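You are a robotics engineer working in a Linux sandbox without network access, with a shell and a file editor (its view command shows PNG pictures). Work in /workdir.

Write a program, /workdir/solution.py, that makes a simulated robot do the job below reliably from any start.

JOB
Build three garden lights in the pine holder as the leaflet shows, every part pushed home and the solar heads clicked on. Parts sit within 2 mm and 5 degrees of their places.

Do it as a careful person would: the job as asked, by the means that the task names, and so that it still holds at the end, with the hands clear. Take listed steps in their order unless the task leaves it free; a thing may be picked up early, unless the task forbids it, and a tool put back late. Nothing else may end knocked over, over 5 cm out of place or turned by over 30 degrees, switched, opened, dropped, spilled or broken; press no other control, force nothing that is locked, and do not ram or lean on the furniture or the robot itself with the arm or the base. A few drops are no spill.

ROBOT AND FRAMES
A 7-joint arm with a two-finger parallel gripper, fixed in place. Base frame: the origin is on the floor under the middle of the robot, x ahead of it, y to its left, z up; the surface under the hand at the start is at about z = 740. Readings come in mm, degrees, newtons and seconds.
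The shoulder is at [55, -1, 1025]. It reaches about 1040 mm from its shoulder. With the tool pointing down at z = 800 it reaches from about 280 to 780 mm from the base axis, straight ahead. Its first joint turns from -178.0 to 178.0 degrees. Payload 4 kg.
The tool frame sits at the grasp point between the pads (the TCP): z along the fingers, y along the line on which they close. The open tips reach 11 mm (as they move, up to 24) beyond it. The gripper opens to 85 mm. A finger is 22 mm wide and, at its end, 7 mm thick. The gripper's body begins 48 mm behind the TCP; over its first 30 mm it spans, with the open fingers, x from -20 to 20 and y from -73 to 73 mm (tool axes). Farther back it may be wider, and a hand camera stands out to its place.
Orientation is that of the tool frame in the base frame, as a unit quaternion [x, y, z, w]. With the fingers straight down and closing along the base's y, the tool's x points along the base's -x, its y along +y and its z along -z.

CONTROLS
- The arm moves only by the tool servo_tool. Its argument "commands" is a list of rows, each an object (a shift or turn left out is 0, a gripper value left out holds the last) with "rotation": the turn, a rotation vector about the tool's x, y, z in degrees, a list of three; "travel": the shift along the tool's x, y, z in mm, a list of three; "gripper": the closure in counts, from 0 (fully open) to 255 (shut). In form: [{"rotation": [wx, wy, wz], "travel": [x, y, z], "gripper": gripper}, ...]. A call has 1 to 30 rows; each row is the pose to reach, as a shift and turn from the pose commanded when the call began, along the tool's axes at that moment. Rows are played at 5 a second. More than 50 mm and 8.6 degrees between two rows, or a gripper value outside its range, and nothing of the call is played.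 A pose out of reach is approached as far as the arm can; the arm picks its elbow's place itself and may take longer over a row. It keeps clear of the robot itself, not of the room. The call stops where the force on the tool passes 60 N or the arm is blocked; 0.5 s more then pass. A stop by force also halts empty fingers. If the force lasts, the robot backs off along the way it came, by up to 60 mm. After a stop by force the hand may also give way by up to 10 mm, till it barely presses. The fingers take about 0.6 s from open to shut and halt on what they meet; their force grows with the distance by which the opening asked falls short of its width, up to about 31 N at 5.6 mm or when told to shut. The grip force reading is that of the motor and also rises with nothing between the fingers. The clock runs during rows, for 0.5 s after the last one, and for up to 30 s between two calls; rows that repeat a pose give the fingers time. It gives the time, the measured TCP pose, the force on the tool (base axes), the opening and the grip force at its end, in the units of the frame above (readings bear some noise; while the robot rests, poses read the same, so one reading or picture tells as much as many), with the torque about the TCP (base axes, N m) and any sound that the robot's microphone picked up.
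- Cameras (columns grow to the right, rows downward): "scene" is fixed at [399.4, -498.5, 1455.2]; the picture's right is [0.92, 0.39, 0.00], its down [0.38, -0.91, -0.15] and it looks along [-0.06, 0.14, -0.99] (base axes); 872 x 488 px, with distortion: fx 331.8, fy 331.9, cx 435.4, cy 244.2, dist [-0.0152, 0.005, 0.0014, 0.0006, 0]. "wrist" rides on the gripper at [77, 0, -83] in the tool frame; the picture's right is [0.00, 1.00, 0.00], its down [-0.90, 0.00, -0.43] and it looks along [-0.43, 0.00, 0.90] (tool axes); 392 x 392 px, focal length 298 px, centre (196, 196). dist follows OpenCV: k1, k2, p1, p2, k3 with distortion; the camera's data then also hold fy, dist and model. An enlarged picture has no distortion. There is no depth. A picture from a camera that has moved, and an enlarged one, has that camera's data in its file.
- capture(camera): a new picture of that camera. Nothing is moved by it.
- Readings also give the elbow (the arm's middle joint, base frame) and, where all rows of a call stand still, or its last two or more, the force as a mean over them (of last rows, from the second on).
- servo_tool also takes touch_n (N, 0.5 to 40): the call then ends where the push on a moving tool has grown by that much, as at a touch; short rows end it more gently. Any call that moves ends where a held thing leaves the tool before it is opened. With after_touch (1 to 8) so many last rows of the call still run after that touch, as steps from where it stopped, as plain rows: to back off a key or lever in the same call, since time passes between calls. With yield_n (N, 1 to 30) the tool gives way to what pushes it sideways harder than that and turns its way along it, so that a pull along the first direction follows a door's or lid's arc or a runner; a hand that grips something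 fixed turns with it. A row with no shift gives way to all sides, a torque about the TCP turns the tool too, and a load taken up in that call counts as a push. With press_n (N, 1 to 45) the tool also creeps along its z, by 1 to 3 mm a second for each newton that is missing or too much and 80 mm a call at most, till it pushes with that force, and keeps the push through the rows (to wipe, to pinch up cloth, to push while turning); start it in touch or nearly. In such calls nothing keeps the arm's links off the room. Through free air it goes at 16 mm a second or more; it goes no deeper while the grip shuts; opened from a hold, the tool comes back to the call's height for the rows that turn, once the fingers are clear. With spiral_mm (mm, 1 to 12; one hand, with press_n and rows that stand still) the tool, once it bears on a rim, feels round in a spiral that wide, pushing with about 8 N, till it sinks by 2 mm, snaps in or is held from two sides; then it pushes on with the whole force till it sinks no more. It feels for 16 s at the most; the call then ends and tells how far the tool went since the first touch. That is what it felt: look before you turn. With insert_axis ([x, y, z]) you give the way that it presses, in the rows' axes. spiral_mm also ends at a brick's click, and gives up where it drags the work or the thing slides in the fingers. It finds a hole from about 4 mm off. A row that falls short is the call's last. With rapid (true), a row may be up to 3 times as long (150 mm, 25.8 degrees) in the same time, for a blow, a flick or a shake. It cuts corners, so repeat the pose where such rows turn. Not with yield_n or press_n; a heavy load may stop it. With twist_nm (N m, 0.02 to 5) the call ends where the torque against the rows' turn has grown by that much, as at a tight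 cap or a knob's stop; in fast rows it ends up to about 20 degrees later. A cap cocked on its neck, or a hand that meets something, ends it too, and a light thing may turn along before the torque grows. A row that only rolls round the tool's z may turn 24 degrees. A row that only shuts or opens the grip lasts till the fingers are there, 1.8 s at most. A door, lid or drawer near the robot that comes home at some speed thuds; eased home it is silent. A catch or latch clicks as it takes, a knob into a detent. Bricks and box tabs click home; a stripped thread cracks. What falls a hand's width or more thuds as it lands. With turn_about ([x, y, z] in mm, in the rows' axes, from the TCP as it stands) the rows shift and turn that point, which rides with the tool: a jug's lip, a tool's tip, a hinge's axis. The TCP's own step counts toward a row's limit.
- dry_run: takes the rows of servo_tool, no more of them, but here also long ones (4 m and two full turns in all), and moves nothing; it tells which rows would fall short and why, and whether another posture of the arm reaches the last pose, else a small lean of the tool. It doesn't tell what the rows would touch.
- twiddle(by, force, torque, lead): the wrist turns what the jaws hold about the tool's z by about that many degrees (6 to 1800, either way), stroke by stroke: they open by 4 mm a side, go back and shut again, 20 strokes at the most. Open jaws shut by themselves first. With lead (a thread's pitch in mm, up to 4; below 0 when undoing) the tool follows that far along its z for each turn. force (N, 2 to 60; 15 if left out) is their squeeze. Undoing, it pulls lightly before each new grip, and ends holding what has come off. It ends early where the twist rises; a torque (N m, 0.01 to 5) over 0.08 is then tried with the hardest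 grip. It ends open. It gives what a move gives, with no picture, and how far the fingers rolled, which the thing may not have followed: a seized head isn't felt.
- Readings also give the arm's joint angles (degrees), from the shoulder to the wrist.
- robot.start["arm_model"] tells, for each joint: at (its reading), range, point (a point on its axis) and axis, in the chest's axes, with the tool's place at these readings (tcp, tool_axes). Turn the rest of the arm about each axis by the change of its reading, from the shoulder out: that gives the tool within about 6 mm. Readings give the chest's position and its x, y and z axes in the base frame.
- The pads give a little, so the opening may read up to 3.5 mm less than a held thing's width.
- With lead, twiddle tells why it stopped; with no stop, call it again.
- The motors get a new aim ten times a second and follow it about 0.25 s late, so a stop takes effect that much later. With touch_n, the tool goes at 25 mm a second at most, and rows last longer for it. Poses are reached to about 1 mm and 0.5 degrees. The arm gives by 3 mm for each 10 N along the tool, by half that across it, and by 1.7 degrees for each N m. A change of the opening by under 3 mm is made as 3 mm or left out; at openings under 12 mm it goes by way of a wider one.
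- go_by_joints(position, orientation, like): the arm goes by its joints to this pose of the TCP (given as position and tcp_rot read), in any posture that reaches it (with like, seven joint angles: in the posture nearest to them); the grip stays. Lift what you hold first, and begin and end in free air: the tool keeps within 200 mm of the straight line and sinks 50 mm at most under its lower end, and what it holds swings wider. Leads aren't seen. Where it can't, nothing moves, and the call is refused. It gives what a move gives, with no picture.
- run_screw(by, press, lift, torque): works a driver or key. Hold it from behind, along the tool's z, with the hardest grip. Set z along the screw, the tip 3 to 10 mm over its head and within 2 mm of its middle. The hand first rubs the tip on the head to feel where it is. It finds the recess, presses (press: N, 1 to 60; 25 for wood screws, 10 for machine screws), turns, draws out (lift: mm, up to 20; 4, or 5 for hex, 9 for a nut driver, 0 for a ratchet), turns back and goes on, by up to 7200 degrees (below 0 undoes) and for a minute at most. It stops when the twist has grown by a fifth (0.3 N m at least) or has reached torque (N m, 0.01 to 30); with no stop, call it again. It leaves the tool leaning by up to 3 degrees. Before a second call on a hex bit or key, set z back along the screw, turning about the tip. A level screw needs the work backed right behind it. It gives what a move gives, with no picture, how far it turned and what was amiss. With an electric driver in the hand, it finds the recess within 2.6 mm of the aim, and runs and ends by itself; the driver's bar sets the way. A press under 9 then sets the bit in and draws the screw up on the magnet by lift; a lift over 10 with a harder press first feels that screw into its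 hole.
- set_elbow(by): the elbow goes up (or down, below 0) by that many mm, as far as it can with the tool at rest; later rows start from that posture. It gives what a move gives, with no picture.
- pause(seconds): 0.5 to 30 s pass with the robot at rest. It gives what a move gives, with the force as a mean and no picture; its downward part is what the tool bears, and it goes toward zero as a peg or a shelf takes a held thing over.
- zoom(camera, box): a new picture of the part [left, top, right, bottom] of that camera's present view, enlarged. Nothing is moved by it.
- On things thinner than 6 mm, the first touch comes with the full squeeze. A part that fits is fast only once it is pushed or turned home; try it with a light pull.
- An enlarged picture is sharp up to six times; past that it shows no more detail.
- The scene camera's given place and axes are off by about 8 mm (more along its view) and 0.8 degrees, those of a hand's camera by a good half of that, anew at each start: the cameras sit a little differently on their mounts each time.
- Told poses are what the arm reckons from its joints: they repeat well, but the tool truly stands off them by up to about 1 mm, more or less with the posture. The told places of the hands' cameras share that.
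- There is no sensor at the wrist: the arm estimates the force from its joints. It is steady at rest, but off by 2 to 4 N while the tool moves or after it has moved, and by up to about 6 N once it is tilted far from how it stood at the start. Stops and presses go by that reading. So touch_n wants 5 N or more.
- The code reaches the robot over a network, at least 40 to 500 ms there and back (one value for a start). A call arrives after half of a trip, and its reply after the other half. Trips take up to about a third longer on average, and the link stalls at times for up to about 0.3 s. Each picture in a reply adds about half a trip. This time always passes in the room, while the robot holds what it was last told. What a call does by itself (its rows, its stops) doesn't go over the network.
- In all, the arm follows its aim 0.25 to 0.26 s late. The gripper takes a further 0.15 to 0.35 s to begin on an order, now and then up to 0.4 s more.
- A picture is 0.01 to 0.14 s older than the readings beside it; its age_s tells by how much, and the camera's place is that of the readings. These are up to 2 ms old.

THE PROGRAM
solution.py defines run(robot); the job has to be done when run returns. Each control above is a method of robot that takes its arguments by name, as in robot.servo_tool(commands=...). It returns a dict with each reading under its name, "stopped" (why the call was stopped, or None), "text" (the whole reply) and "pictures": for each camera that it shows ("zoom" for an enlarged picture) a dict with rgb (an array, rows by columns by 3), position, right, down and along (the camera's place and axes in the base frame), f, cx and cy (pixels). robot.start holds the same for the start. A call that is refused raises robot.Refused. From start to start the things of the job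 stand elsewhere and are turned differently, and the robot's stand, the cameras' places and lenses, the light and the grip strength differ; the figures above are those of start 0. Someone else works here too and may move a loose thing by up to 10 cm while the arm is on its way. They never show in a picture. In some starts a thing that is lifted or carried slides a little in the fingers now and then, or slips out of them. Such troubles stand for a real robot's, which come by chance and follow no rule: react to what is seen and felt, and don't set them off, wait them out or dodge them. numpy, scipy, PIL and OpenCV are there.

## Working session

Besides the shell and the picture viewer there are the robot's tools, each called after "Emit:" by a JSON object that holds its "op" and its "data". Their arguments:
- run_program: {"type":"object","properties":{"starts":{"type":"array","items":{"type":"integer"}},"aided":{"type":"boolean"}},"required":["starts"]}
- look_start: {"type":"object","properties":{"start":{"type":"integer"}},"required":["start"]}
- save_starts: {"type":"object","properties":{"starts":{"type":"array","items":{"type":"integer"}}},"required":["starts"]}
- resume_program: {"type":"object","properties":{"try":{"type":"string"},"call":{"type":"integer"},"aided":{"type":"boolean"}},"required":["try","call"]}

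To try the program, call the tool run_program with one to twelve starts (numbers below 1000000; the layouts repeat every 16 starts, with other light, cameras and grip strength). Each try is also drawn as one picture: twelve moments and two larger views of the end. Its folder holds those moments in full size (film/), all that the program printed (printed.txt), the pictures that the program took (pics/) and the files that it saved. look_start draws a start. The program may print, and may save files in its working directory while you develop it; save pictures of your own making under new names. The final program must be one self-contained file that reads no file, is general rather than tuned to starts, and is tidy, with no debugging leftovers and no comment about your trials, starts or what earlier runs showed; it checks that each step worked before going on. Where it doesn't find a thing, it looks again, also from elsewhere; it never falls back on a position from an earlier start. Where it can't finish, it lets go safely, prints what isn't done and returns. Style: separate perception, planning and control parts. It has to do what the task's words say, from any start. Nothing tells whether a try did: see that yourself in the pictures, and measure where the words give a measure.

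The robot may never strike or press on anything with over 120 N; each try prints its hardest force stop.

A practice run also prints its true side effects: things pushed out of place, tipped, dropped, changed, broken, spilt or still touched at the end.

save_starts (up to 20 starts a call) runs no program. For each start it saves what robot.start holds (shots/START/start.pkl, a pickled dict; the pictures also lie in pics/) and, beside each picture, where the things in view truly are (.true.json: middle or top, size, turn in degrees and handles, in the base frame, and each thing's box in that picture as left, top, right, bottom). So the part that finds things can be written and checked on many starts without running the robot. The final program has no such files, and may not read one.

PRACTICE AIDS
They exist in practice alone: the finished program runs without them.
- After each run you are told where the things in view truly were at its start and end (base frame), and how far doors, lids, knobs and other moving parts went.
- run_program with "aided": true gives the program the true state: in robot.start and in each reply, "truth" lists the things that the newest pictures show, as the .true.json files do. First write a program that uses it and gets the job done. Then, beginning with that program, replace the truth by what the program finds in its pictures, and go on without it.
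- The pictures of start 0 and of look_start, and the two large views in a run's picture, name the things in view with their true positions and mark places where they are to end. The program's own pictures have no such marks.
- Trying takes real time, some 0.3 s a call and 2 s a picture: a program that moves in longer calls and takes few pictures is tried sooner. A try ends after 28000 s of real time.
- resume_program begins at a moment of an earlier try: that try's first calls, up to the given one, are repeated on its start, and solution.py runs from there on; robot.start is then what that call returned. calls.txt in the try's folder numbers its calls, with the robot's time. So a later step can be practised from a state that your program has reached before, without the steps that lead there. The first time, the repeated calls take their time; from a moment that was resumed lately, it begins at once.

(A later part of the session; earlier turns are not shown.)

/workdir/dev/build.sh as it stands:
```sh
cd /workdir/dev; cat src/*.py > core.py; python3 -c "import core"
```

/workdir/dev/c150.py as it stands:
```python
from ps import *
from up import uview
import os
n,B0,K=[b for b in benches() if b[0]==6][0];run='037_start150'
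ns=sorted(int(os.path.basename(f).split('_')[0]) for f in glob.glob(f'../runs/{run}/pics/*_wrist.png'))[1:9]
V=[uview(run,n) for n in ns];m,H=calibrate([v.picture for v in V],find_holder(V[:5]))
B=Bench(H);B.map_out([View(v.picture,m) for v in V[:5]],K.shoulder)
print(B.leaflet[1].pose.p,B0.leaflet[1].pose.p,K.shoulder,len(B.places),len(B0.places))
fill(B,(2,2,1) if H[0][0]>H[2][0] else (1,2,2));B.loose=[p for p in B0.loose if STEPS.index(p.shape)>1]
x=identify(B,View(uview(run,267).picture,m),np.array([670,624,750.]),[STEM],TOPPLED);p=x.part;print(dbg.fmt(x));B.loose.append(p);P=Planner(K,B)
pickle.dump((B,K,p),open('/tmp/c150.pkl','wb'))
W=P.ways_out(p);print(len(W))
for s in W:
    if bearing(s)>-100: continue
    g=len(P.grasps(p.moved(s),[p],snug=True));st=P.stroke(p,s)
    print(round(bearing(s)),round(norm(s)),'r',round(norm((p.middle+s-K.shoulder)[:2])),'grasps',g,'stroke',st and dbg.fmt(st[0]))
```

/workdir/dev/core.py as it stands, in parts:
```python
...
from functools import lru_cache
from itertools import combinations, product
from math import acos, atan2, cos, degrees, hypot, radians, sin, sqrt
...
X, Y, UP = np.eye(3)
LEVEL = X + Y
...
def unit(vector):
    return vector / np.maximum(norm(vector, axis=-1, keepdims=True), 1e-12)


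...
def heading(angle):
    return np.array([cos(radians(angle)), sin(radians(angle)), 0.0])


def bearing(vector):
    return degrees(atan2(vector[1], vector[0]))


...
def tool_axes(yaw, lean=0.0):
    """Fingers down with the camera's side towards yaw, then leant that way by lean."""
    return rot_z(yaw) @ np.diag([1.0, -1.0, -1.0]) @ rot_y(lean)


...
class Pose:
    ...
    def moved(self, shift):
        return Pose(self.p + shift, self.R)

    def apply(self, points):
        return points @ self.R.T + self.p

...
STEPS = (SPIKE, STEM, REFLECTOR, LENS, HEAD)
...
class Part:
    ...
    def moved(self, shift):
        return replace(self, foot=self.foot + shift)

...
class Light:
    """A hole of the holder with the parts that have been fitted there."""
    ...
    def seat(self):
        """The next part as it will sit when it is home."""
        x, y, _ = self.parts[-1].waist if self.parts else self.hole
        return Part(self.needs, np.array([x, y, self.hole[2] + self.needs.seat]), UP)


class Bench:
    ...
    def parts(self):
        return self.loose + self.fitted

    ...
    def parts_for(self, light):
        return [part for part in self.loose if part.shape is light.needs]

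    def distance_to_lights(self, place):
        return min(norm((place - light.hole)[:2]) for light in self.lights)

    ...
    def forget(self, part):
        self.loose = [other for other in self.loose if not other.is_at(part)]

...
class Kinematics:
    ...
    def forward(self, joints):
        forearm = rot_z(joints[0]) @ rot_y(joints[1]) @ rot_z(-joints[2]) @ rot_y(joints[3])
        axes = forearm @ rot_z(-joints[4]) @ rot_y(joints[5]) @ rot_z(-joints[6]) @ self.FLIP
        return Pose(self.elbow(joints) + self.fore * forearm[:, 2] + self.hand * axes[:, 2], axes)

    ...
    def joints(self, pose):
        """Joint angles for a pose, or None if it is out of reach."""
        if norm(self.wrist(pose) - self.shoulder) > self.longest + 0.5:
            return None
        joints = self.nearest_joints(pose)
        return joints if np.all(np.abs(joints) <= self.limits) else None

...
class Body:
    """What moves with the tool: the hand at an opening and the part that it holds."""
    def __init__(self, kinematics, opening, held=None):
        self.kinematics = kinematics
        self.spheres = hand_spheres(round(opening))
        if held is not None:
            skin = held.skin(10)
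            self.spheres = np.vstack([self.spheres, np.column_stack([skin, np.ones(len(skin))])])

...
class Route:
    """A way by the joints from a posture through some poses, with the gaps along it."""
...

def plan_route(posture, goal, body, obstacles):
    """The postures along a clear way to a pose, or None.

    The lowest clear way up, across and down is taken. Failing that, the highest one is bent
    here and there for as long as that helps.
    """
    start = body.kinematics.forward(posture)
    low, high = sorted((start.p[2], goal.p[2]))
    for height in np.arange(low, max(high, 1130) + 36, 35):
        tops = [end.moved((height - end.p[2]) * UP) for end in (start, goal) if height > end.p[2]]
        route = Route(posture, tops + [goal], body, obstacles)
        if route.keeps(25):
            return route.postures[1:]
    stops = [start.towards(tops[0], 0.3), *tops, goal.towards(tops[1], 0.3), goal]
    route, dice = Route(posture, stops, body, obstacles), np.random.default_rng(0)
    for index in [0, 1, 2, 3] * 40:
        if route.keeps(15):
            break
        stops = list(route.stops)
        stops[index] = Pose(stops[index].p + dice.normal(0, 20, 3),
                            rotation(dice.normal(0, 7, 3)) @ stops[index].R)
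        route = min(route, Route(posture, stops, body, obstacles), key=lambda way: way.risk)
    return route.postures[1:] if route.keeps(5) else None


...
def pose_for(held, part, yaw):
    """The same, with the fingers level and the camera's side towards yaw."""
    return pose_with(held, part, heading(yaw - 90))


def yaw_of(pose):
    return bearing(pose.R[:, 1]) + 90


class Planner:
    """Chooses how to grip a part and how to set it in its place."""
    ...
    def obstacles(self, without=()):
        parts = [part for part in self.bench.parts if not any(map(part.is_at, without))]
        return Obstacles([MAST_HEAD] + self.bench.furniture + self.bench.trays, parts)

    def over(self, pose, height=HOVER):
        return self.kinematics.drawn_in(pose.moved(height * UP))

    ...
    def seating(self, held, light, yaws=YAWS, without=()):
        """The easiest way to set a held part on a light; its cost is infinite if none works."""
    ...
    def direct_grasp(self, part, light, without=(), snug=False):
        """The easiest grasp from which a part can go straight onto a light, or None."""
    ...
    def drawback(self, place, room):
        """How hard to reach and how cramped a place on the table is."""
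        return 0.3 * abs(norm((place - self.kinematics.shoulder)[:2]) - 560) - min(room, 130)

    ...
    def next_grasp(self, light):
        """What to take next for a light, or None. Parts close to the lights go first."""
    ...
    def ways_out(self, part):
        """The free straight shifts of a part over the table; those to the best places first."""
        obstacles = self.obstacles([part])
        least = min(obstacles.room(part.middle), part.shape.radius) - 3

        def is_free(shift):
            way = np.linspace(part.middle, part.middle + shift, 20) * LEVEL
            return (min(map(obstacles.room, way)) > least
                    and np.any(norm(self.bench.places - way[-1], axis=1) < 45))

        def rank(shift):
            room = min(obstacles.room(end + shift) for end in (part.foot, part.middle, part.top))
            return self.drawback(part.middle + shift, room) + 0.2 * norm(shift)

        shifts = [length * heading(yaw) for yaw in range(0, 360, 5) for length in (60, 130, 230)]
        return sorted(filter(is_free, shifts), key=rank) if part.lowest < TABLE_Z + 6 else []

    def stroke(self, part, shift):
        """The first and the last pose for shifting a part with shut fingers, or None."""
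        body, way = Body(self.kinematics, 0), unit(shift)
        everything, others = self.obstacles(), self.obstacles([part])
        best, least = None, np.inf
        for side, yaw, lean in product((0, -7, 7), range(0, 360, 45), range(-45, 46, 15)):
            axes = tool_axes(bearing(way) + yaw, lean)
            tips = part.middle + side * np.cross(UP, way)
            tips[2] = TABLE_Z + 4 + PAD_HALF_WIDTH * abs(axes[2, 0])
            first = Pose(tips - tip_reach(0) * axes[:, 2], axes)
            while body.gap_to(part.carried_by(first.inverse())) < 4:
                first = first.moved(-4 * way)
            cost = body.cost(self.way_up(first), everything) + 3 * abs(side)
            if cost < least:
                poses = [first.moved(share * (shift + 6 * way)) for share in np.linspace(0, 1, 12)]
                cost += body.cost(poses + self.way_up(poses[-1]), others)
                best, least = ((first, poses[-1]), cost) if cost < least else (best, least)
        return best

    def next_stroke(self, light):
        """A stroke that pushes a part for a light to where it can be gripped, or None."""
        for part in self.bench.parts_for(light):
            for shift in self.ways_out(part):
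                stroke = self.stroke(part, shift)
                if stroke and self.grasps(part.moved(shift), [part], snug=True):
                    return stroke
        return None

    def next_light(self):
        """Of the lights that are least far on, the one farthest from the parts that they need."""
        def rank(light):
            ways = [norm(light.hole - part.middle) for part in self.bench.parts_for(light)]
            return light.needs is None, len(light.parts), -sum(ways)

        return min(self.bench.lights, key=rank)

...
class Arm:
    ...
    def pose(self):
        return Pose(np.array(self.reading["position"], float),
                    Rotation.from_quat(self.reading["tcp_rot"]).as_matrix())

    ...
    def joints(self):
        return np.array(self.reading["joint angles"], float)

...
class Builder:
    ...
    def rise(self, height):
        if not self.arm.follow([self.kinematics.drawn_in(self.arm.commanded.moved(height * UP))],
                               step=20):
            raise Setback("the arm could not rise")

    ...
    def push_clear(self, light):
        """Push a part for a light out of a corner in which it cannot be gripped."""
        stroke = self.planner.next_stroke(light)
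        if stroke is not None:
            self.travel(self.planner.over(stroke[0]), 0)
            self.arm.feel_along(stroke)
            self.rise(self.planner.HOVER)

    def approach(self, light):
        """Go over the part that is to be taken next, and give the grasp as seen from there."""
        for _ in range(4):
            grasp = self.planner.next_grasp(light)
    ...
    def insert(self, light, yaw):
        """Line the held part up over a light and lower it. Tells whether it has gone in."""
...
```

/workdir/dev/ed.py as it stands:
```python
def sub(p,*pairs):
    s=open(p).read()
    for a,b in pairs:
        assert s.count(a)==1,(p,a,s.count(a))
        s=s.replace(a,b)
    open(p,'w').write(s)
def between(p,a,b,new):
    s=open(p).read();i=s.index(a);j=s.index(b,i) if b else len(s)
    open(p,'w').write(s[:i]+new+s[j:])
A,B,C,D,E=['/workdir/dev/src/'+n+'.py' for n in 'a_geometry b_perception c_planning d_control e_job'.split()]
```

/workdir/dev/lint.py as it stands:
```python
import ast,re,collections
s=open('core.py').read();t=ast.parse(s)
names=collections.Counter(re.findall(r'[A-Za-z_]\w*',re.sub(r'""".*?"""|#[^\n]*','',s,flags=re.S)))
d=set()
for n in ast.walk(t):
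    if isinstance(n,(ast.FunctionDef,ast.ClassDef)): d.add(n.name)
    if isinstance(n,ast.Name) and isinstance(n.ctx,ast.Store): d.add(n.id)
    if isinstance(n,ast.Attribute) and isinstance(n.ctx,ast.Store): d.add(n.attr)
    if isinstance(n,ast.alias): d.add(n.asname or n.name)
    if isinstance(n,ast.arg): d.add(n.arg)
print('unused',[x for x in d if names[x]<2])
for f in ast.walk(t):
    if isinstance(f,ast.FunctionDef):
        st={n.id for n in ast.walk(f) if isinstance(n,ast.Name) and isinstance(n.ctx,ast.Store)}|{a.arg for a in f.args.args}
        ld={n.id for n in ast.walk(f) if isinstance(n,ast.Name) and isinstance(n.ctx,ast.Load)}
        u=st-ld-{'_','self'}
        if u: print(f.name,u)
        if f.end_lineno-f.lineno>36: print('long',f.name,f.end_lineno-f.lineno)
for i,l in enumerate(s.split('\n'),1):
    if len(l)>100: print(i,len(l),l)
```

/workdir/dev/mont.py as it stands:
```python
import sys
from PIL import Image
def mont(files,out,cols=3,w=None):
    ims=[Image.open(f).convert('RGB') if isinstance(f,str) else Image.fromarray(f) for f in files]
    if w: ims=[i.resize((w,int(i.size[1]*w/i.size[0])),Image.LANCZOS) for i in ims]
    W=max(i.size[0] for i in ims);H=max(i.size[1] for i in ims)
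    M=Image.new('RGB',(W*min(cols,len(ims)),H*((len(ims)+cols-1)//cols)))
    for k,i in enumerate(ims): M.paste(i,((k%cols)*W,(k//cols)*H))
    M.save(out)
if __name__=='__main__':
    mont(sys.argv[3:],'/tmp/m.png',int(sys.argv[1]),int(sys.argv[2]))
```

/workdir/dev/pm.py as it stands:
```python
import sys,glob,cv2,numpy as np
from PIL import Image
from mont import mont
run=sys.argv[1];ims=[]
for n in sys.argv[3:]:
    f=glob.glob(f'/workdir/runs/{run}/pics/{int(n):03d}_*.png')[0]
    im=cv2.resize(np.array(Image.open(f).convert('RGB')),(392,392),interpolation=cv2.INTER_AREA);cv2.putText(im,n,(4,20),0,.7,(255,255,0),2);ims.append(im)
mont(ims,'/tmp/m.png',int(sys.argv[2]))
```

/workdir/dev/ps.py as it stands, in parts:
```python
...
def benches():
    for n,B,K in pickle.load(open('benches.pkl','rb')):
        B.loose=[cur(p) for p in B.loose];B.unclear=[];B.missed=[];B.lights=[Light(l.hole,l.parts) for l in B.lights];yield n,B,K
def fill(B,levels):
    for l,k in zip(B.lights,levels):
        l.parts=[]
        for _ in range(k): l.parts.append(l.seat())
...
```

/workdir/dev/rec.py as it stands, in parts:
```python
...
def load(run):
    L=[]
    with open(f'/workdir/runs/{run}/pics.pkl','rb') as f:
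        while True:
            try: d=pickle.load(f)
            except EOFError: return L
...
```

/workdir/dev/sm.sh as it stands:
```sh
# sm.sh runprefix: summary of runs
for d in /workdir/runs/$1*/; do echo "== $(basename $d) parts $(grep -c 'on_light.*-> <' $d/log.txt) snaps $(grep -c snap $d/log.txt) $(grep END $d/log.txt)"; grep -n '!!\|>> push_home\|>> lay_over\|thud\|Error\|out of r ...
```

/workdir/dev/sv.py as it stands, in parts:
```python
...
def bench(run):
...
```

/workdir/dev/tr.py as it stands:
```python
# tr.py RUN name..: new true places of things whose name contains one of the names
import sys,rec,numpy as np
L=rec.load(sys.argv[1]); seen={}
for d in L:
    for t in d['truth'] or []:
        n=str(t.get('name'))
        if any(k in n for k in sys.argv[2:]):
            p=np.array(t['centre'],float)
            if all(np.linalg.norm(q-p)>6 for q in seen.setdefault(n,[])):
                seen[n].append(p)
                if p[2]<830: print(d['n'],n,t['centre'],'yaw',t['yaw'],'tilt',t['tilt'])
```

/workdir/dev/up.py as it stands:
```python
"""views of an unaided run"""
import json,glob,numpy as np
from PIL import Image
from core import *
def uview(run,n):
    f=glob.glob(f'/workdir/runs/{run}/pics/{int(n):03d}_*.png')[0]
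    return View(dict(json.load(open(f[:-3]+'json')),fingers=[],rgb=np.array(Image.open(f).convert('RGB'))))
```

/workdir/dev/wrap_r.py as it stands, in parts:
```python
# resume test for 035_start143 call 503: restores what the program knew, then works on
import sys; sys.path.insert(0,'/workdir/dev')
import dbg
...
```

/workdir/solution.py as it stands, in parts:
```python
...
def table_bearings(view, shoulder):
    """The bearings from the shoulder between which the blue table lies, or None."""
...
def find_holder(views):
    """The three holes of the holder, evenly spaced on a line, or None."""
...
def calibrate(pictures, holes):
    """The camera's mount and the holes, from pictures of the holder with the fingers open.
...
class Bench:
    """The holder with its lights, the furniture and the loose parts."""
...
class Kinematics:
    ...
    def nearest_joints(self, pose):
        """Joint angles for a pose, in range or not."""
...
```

```bash
cd /workdir/dev; export OMP_NUM_THREADS=1 OPENBLAS_NUM_THREADS=1; python3 - <<'EOF'
from ed import *
sub(A,('''    def apply(self, points):
''','''    def at_height(self, z):
        return self.moved((z - self.p[2]) * UP)

    def apply(self, points):
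'''))
sub(C,('''        self.kinematics = kinematics
        self.spheres = hand_spheres''','''        self.kinematics, self.held = kinematics, held
        self.spheres = hand_spheres'''),
('''def plan_route(posture, goal, body, obstacles):
    """The postures along a clear way to a pose, or None.

    The lowest clear way up, across and down is taken. Failing that, the highest one is bent
    here and there for as long as that helps.
    """
    start = body.kinematics.forward(posture)
    low, high = sorted((start.p[2], goal.p[2]))
    for height in np.arange(low, max(high, 1130) + 36, 35):
        tops = [end.moved((height - end.p[2]) * UP) for end in (start, goal) if height > end.p[2]]
        route = Route(posture, tops + [goal], body, obstacles)
''','''def low_ways(start, goal):
    """The stops of ways that keep low over the table and rise only beside a high goal."""
    back = (start.p - goal.p) * LEVEL
    for height, aside in product(np.arange(start.p[2] + 20, goal.p[2] - 50, 35),
                                 np.arange(95, min(norm(back) - 40, 340), 40)):
        for axes in (goal.R, start.R):
            beside = Pose(goal.p + aside * unit(back), axes)
            yield [start.at_height(height), beside.at_height(height), beside]


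def level_ways(start, goal):
    """The stops of ways up, across and down, the lowest first."""
    low, high = sorted((start.p[2], goal.p[2]))
    for height in np.arange(low, max(high, 1130) + 36, 35):
        yield [end.at_height(height) for end in (start, goal) if height > end.p[2]]


def plan_route(posture, goal, body, obstacles):
    """The postures along a clear way to a pose, or None.

    The lowest clear way is taken, above all with a part, which then has the least way to fall.
    Failing that, the highest one is bent here and there for as long as that helps.
    """
    start = body.kinematics.forward(posture)
    for tops in chain(low_ways(start, goal) if body.held else (), level_ways(start, goal)):
        route = Route(posture, tops + [goal], body, obstacles)
'''),
('''        shifts = [length * heading(yaw) for yaw in range(0, 360, 5) for length in (60, 130, 230)]
''','''        shifts = [length * heading(yaw) for yaw in range(0, 360, 5) for length in (60, 130, 230)]
'''),
('''        for side, yaw, lean in product((0, -7, 7), range(0, 360, 45), range(-45, 46, 15)):
            axes = tool_axes(bearing(way) + yaw, lean)
''','''        attitudes = list(product(bearing(way) + np.arange(0, 360, 45), range(-45, 46, 15)))
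        attitudes += product([bearing(part.middle - self.kinematics.shoulder)], (30, 37, 44, 51))
        for side, (yaw, lean) in product((0, -7, 7), attitudes):
            axes = tool_axes(yaw, lean)
'''),
('''        """A stroke that pushes a part for a light to where it can be gripped, or None."""
''','''        """A stroke that pushes a part for a light to where it can be gripped, or else nearer."""
        nearer = None
'''),
('''                    return stroke
        return None
''','''                    return stroke
                if self.drawback(part.middle + shift, 0) < self.drawback(part.middle, 0) - 10:
                    nearer = nearer or stroke
        return nearer
'''))
sub(A,("from itertools import combinations","from itertools import chain, combinations"))
sub(E,('''        """Push a part for a light out of a corner in which it cannot be gripped."""
''','''        """Push a part for a light away from where it cannot be gripped, to be looked for anew."""
'''),('''            self.rise(self.planner.HOVER)

    def approach''','''            self.rise(self.planner.HOVER)
        for part in self.bench.parts_for(light):
            self.bench.forget(part)

    def approach'''))
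EOF
./build.sh; python3 lint.py; cat > lw.py <<'E'
"""offline whole-job routes: how much of each carry is low"""
from ps import *
for n,B,K in benches():
    if n%2!=int(sys.argv[1]): continue
    P=Planner(K,B);fill(B,(2,2,2));B.loose=[p for p in B.loose if STEPS.index(p.shape)>1];out=[]
    for _ in range(9):
        l=P.next_light();gs=[g for g in (P.direct_grasp(p,l) for p in B.parts_for(l)) if g]
        if not gs: B.forget(B.parts_for(l)[0]);l.parts.append(l.seat());out.append('-');continue
        g=min(gs,key=lambda g:(min(B.distance_to_lights(g.part.middle),110),g.cost));B.forget(g.part);s=l.seat()
        goal=pose_for(g.held,s.moved((s.shape.overlap+21)*UP),yaw_of(P.seating(g.held,l).pose));q=K.joints(P.over(g.pose))
        t=time.process_time();r=plan_route(q,goal,Body(K,g.part.width-2,g.held),P.obstacles());t=time.process_time()-t
        ps=[K.forward(j).p for j in r];up=[p for p in ps if p[2]>goal.p[2]-15][0]
        out.append(f'{s.shape.name[-4]}{norm((g.pose.p-goal.p)[:2]):.0f}>{B.distance_to_lights(up):.0f}/{len(r)}/{t:.0f}s'+('!' if min(abs(j[5]) for j in r)<16 else ''));l.parts.append(s)
    print(n,*out,flush=True)
E
(python3 lw.py 0 > /tmp/a.txt 2>&1 & python3 lw.py 1 > /tmp/b.txt 2>&1; wait); sort -n /tmp/a.txt /tmp/b.txt; python3 - <<'E'
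from ps import *
B,K,p=pickle.load(open('/tmp/c150.pkl','rb'));B.loose=[cur(q) for q in B.loose];B.lights=[Light(l.hole,[cur(q) for q in l.parts]) for l in B.lights]
P=Planner(K,B)
for _ in range(3):
    t=time.time();l=P.next_light();g=P.next_grasp(l)
    if g: print(dbg.fmt(g));break
    s=P.next_stroke(l);print(dbg.fmt(s),time.time()-t);B.loose[-1]=B.loose[-1].moved(s[1].p-s[0].p)
E
```

```text
unused []
0 b258>81/4/0s b476>105/4/1s b193>93/4/0s l173>83/6/1s l260>135/4/0s l242>135/4/0s h110>110/5/0s h360>119/4/0s h413>135/4/0s
1 b297>62/4/0s b231>94/4/0s b402>93/5/0s l278>98/3/1s l196>77/4/0s l401>135/4/0s h156>174/12/18s! h455>107/4/0s h207>135/4/0s
2 b276>77/4/1s b265>60/4/0s b201>93/4/0s l530>118/4/1s l229>148/4/0s l229>150/4/0s h136>90/5/0s h292>144/4/0s h379>135/4/0s
3 b201>91/4/0s b233>67/4/0s b283>93/4/0s l261>92/4/1s l250>123/4/0s l259>135/4/0s h567>119/4/1s h134>126/2/0s h166>118/3/0s
4 b314>54/4/1s b291>67/4/0s b219>93/4/0s l161>107/7/16s! l237>95/4/0s l378>134/4/0s h134>52/3/0s h491>118/4/0s h250>135/4/0s
5 b192>2/2/0s b276>107/4/0s b304>132/4/0s l161>127/9/7s! l167>78/3/0s l193>135/4/0s h230>93/4/0s h419>125/4/0s h374>135/4/0s
6 b188>40/14/4s! b443>58/4/0s b253>95/4/0s l333>71/4/1s l386>137/4/0s l407>134/4/0s h685>133/4/1s h196>91/4/0s h234>151/4/0s
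7 b580>117/4/1s b324>103/5/0s - l282>127/4/0s l170>96/4/0s l144>96/4/0s h422>122/4/1s h345>125/4/0s h381>135/4/0s
8 b166>95/4/0s b525>105/4/0s - l271>166/4/0s l125>88/3/0s l277>170/4/0s h508>130/4/0s h171>114/3/0s h454>135/4/0s
9 b631>87/4/1s b190>57/4/0s b223>94/4/0s l265>75/4/1s l374>133/4/0s l372>135/4/0s h166>66/3/0s h278>121/4/0s h209>91/4/0s
10 b385>81/4/1s b265>76/4/0s b398>95/4/0s l127>108/4/0s l405>114/4/0s l264>134/4/0s h187>88/7/2s! h202>118/5/1s h410>135/4/0s
11 b156>2/2/0s b340>55/4/0s b222>94/4/0s l576>141/4/1s l360>108/4/0s l345>135/4/0s h266>100/6/1s h362>135/4/0s h135>135/3/0s
12 b238>71/4/0s b81>1/2/0s b205>95/4/0s l423>105/4/1s l434>145/4/0s l227>134/4/0s h649>127/4/1s h191>80/4/0s h213>95/4/0s
13 b197>66/3/1s b340>85/4/0s b212>92/4/0s l220>122/4/0s l155>0/2/0s l308>135/4/0s h183>102/4/0s h227>129/4/0s h407>135/4/0s
14 b127>66/7/1s! b436>68/4/0s b217>94/4/0s l526>118/4/1s l158>95/4/0s l126>126/3/0s h444>128/4/1s h254>137/4/0s h394>135/4/0s
15 b195>59/4/0s b326>116/4/0s b264>92/4/0s l264>76/3/1s l252>127/4/0s l189>95/4/0s h152>93/2/0s h279>126/4/0s h355>135/4/0s
<[686.6 634.9 768.7] yaw55 lean45> <[648.7 580.8 768.7] yaw55 lean45> 18.91453790664673
<[656.7 579.9 768.7] yaw95 lean45> <[569.3 475.8 768.7] yaw95 lean45> 4.663585662841797
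<hold c36 <[522.  492.3 768.7] yaw130 lean-18> <stem m[544.7 465.1 750.4] t90.0 y130>>
```

```bash
cd /workdir/dev; export OMP_NUM_THREADS=1 OPENBLAS_NUM_THREADS=1; python3 - <<'EOF'
from ed import *
sub(C,('''def low_ways(start, goal):
    """The stops of ways that keep low over the table and rise only beside a high goal."""
''','''def low_ways(start, goal, kinematics):
    """The stops of ways that keep low, with the wrist bent, and rise only beside a high goal."""
'''),
('''            yield [start.at_height(height), beside.at_height(height), beside]
''','''            stops = [start.at_height(height), beside.at_height(height), beside]
            if all(kinematics.nearest_joints(stop)[5] > kinematics.BENT for stop in stops + [goal]):
                yield stops
'''),
('''    for tops in chain(low_ways(start, goal) if body.held else (), level_ways(start, goal)):
''','''    carrying = low_ways(start, goal, body.kinematics) if body.held else ()
    for tops in chain(carrying, level_ways(start, goal)):
'''))
EOF
./build.sh; python3 lint.py; (python3 lw.py 0 > /tmp/a.txt 2>&1 & python3 lw.py 1 > /tmp/b.txt 2>&1; wait); cat /tmp/a.txt /tmp/b.txt | tr ' ' '\n' | grep '!\|Error' | tr '\n' ' '; python3 - <<'E'
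from ps import *
from up import uview
import os
run='037_start150'
ns=sorted(int(os.path.basename(f).split('_')[0]) for f in glob.glob(f'../runs/{run}/pics/*_wrist.png'))[1:9]
V=[uview(run,n) for n in ns];m,H=calibrate([v.picture for v in V],find_holder(V[:5]))
b=table_bearings(uview(run,1),np.array([60,0,1025.]));print(m,H,b)
import re
s=open('wrap_r.py').read().replace('035_start143 call 503','037_start150 call 323')
s=re.sub(r'R.mount=np.array\(.*\)','R.mount=np.array(%s)'%m.round(3).tolist(),s)
s=re.sub(r'Bench\(np.array\(.*\)\)','Bench(np.array(%s))'%H.round(2).tolist(),s)
s=re.sub(r'bearings=np.array\(.*\)','bearings=np.array(%s)'%b.round(1).tolist(),s).replace('(3,3,4)',str((2,2,1) if H[0][0]>H[2][0] else (1,2,2)))
open('wrap_r.py','w').write(s);print(s)
E
cp wrap_r.py ../solution.py
```

```text
unused []
l161>107/7/11s! b188>40/14/3s! h187>88/7/1s! b127>66/7/0s! h156>174/12/18s! l161>127/9/6s! [ 5.1  0.2 -9.1 -0.2 -0.1 -0. ] [[504.6 350.9 815.3]
 [426.8 428.6 815.3]
 [349.  506.4 815.3]] [ -8.1 103.5]
# resume test for 037_start150 call 323: restores what the program knew, then works on
import sys; sys.path.insert(0,'/workdir/dev')
import dbg
from core import *
def job(R):
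    b=Builder(R)
    b.eyes.mount=R.mount=np.array([5.112, 0.187, -9.103, -0.151, -0.087, -0.032])
    b.bench=Bench(np.array([[504.64, 350.91, 815.26], [426.8, 428.63, 815.26], [348.95, 506.35, 815.26]]))
    for l,k in zip(b.bench.lights,(2, 2, 1)):
        for _ in range(k): l.parts.append(l.seat())
    b.bearings=np.array([-8.1, 103.5])
    b.bench.map_out(list(b.sweep(*b.LOOKOUTS[0])),b.kinematics.shoulder)
    b.planner=Planner(b.kinematics,b.bench)
    b.survey(TOPPLED)
    b.build()
def run(robot): dbg.go(robot,job)
```

Emit:
{"op": "resume_program", "data": {"try": "037_start150", "call": 323, "aided": true}}

```text
start 150: the program ran to its end; ended at 1321 s after 505 calls; force stops 0; side effects: none; picture: runs/038_start150/film.png
truly, at the start (base frame, mm): ground spike middle [66.0, 584.0, 773.0], turned -16.0 degrees; steel stem middle [104.0, 720.0, 802.0], turned -16.0 degrees; reflector base middle [558.0, 102.0, 777.0], turned -132.0 degrees; ribbed lens middle [517.0, 217.0, 762.0], turned 145.0 degrees; ground spike middle [134.0, 565.0, 773.0], turned -16.0 degrees; steel stem middle [172.0, 701.0, 802.0], turned -16.0 degrees; reflector base middle [436.0, 336.0, 777.0], turned 37.0 degrees; ribbed lens middle [506.0, 50.0, 762.0], turned -35.0 degrees; ground spike middle [201.0, 547.0, 773.0], turned -16.0 degrees; steel stem middle [239.0, 682.0, 802.0], turned -16.0 degrees; reflector base middle [579.0, 11.0, 777.0], turned -144.0 degrees; ribbed lens middle [881.0, 190.0, 762.0], turned 139.0 degrees; solar head middle [655.0, 482.0, 750.0], turned 141.0 degrees; solar head middle [311.0, 326.0, 750.0], turned 175.0 degrees; solar head middle [702.0, -82.0, 750.0], turned 116.0 degrees; dish block middle [686.0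, 233.0, 751.0], turned -45.0 degrees
truly, at the end (base frame, mm): ground spike middle [350.0, 505.0, 794.0], turned 56.0 degrees; steel stem middle [427.0, 428.0, 870.0], turned -61.0 degrees; reflector base middle [506.0, 351.0, 935.0], turned -101.0 degrees; ribbed lens middle [350.0, 505.0, 963.0], turned 173.0 degrees; ground spike middle [427.0, 428.0, 794.0], turned 35.0 degrees; steel stem middle [506.0, 351.0, 870.0], turned -59.0 degrees; reflector base middle [350.0, 505.0, 935.0], turned 50.0 degrees; ribbed lens middle [427.0, 428.0, 963.0], turned 8.0 degrees; ground spike middle [506.0, 351.0, 794.0], turned -145.0 degrees; steel stem middle [350.0, 505.0, 870.0], turned 16.0 degrees; reflector base middle [427.0, 428.0, 935.0], turned -70.0 degrees; ribbed lens middle [506.0, 351.0, 963.0], turned 170.0 degrees; solar head middle [427.0, 428.0, 990.0], turned 135.0 degrees; solar head middle [506.0, 351.0, 990.0], turned 135.0 degrees; solar head middle [350.0, 506.0, 990.0], turned 135.0 degrees
The lights are built.
```

```bash
cd /workdir/dev; sh sm.sh 038; python3 tr.py 038_start150 stem; grep -n 'next_stroke' -A6 ../runs/038_start150/log.txt | sed -E 's/<light[^>]*>//; s/ +/ /g' | cut -c1-170; grep -ci refus ../runs/038_start150/log.txt; awk '/>> insert/{c++} c==6||c==9' ../runs/038_start150/log.txt | grep -A5 '>> insert' | cut -c1-120; ls ../runs/037_start155/pics/*.png | xargs -n1 basename | sort -n | sed -E 's/_zoom.png/z/; s/_wrist.png/W/' | sed -n '72,100p' | tr '\n' ' '
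```

```text
== 038_start150 parts 10 snaps 3 END real 494 sim 1321.3
3 steel stem [618.0, 442.0, 751.0] yaw -159.0 tilt 90
0
>> insert <light[426.8 428.6 815.3] 3> 45.0
#305 go_by_ t 1027.6 [506.5, 48.0, 887.5] F [0.1, -0.5, 0.8] o 51.2 g 35.8 q [6, 29, 0, 100, 0, 51, -6]  
#306 go_by_ t 1029.6 [470.6, 217.8, 887.0] F [0.5, -1.2, 0.7] o 51.2 g 35.8 q [28, 31, 0, 96, 0, 53, 18]  
#307 go_by_ t 1031.7 [471.0, 218.2, 1040.6] F [0.9, -1.4, 0.3] o 51.2 g 35.9 q [27, 22, 0, 80, 0, 78, 17]  
#308 go_by_ t 1033.8 [427.1, 428.8, 1039.9] F [2.0, -1.6, 1.2] o 51.2 g 35.5 q [49, 37, -1, 56, 0, 88, -4]  
#309 pause secon=0.5 t 1035.0 [427.2, 428.4, 1040.3] F [2.0, -1.6, 1.3] o 51.2 g 35.5 q [49, 37, -1, 56, 0, 88, -4]  
--
>> insert <light[504.6 350.9 815.3] 4> 5.3642087200693
#440 go_by_ t 1230.6 [310.3, 325.5, 934.3] F [-0.3, -2.3, -0.6] o 58.4 g 34.8 q [51, 21, -1, 103, 0, 56, -8]  
#441 go_by_ t 1232.1 [411.2, 338.0, 933.6] F [0.0, -2.0, 0.5] o 58.4 g 34.6 q [44, 30, 0, 88, 0, 62, 1]  
#442 go_by_ t 1233.8 [410.3, 338.8, 1031.1] F [0.6, -1.1, -0.1] o 58.4 g 34.6 q [44, 25, 0, 77, 0, 78, 1]  
#443 go_by_ t 1236.3 [505.6, 350.7, 1030.0] F [-0.5, -1.8, 1.2] o 58.4 g 35.0 q [38, 37, 1, 56, -1, 87, -32]  
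#444 pause secon=0.5 t 1237.4 [505.3, 350.8, 1030.5] F [-0.4, -1.8, 1.2] o 58.4 g 35.2 q [38, 37, 1, 56, -1, 87, -32]  
427z 431z 452z 457z 468z 472z 476z 496z 501z 513z 517z 524W 525z 526z 527z 532W 533z 534z 535z 538W 539z 540z 541z 542z 543z 546W 547z 550W 553W 
```

```bash
cd /workdir/dev; python3 pm.py 037_start155 4 513 517 524 532; grep -n . ../runs/037_start155/calls.txt | sed -n '445,470p' | cut -d: -f2 | tr '\n' ';'; cat wrap_s.py
```

```text
445 637.6 s servo_tool;446 639.2 s servo_tool;447 641.5 s servo_tool;448 642.6 s pause;449 642.7 s zoom;450 647.5 s go_by_joints;451 649.2 s go_by_joints;452 650.4 s servo_tool;453 651.5 s pause;454 651.6 s zoom;455 653.2 s servo_tool;456 654.3 s pause;457 655.5 s servo_tool;458 656.6 s pause;459 657.6 s servo_tool;460 658.7 s pause;461 661.4 s servo_tool;462 662.5 s pause;463 663.5 s servo_tool;464 664.6 s pause;465 664.8 s zoom;466 667.0 s servo_tool;467 669.2 s servo_tool;468 670.4 s pause;469 670.5 s zoom;470 675.8 s go_by_joints;"""dev test of the pushing stroke: parts are laid down gently and slid up to the holder first"""
import sys; sys.path.insert(0,'/workdir/dev')
import dbg,core
from core import *
from wrap_u import turn
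def slide(b,p):
    P=b.planner;H=b.bench.holder.pose;h=(p.middle-H.p)@H.R;side=np.sign(h[1])
    ext=(side*((p.middle-p.rings(16).reshape(-1,3))@H.R[:,1])).max();ob=Obstacles(b.bench.trays,[o for o in b.bench.loose if not o.is_at(p)])
    for x in sorted(range(-110,111,20),key=lambda x:abs(x-h[0])):
        shift=(H.apply(np.array([x,side*(34+ext),0]))-p.middle)*LEVEL
        if min(map(ob.room,np.linspace(p.middle,p.middle+shift,20)))<p.shape.radius+10: continue
        s=P.stroke(p,shift)
        if s:
            P.next_stroke=lambda l:s
            try: b.push_clear(None)
            finally: del P.next_stroke
            return b.recover()
    print('no slide for',p.shape.name)
def job(R):
    b=Builder(R);b.advance();b.planner.will_be_hemmed_in=lambda p:False
    for shape,tilts in ((HEAD,()),(LENS,()),(STEM,(90,)),(REFLECTOR,(59.5,))):
        p=min((p for p in b.bench.loose if p.shape is shape),key=lambda p:b.bench.distance_to_lights(p.middle))
        try:
            for t in tilts: p=turn(b,p,t)
            slide(b,p)
        except (Setback,IndexError,ValueError) as e:
            print('preparing',shape.name,repr(e))
            b.arm.settle()
            if b.is_holding(): b.lay_over(b.bench.lights[0])
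            b.recover()
    R.say('PREPARED');b.build()
def run(robot): dbg.go(robot,job)
```

View /tmp/m.png

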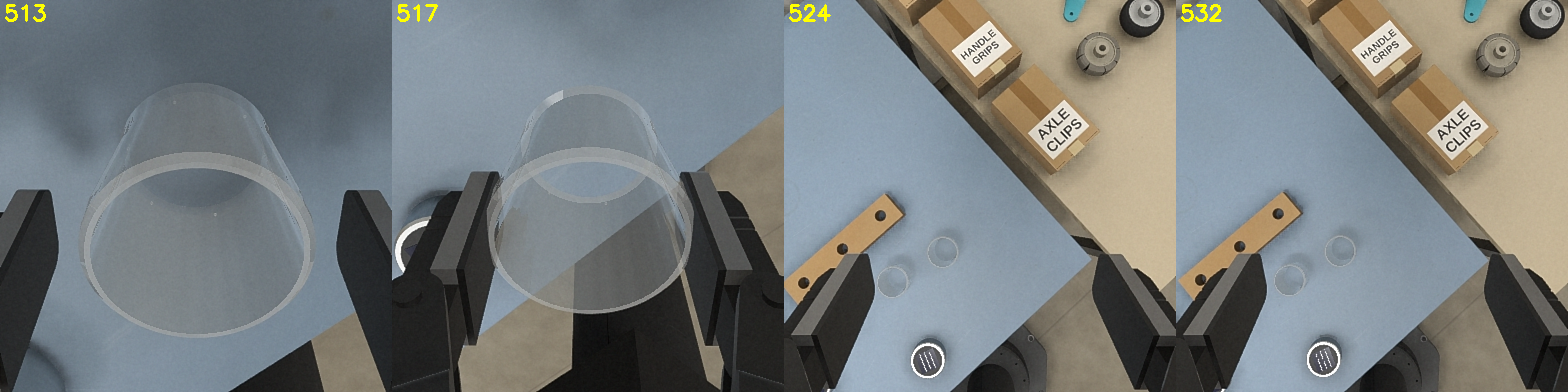

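```bash
cd /workdir/dev; ./build.sh; python3 lint.py; cp core.py ../solution.py; cp core.py keep/core_039.py; python3 -c "import sys; sys.path.insert(0,'/workdir'); import solution; print('imports')"
```

```text
unused []
imports
```

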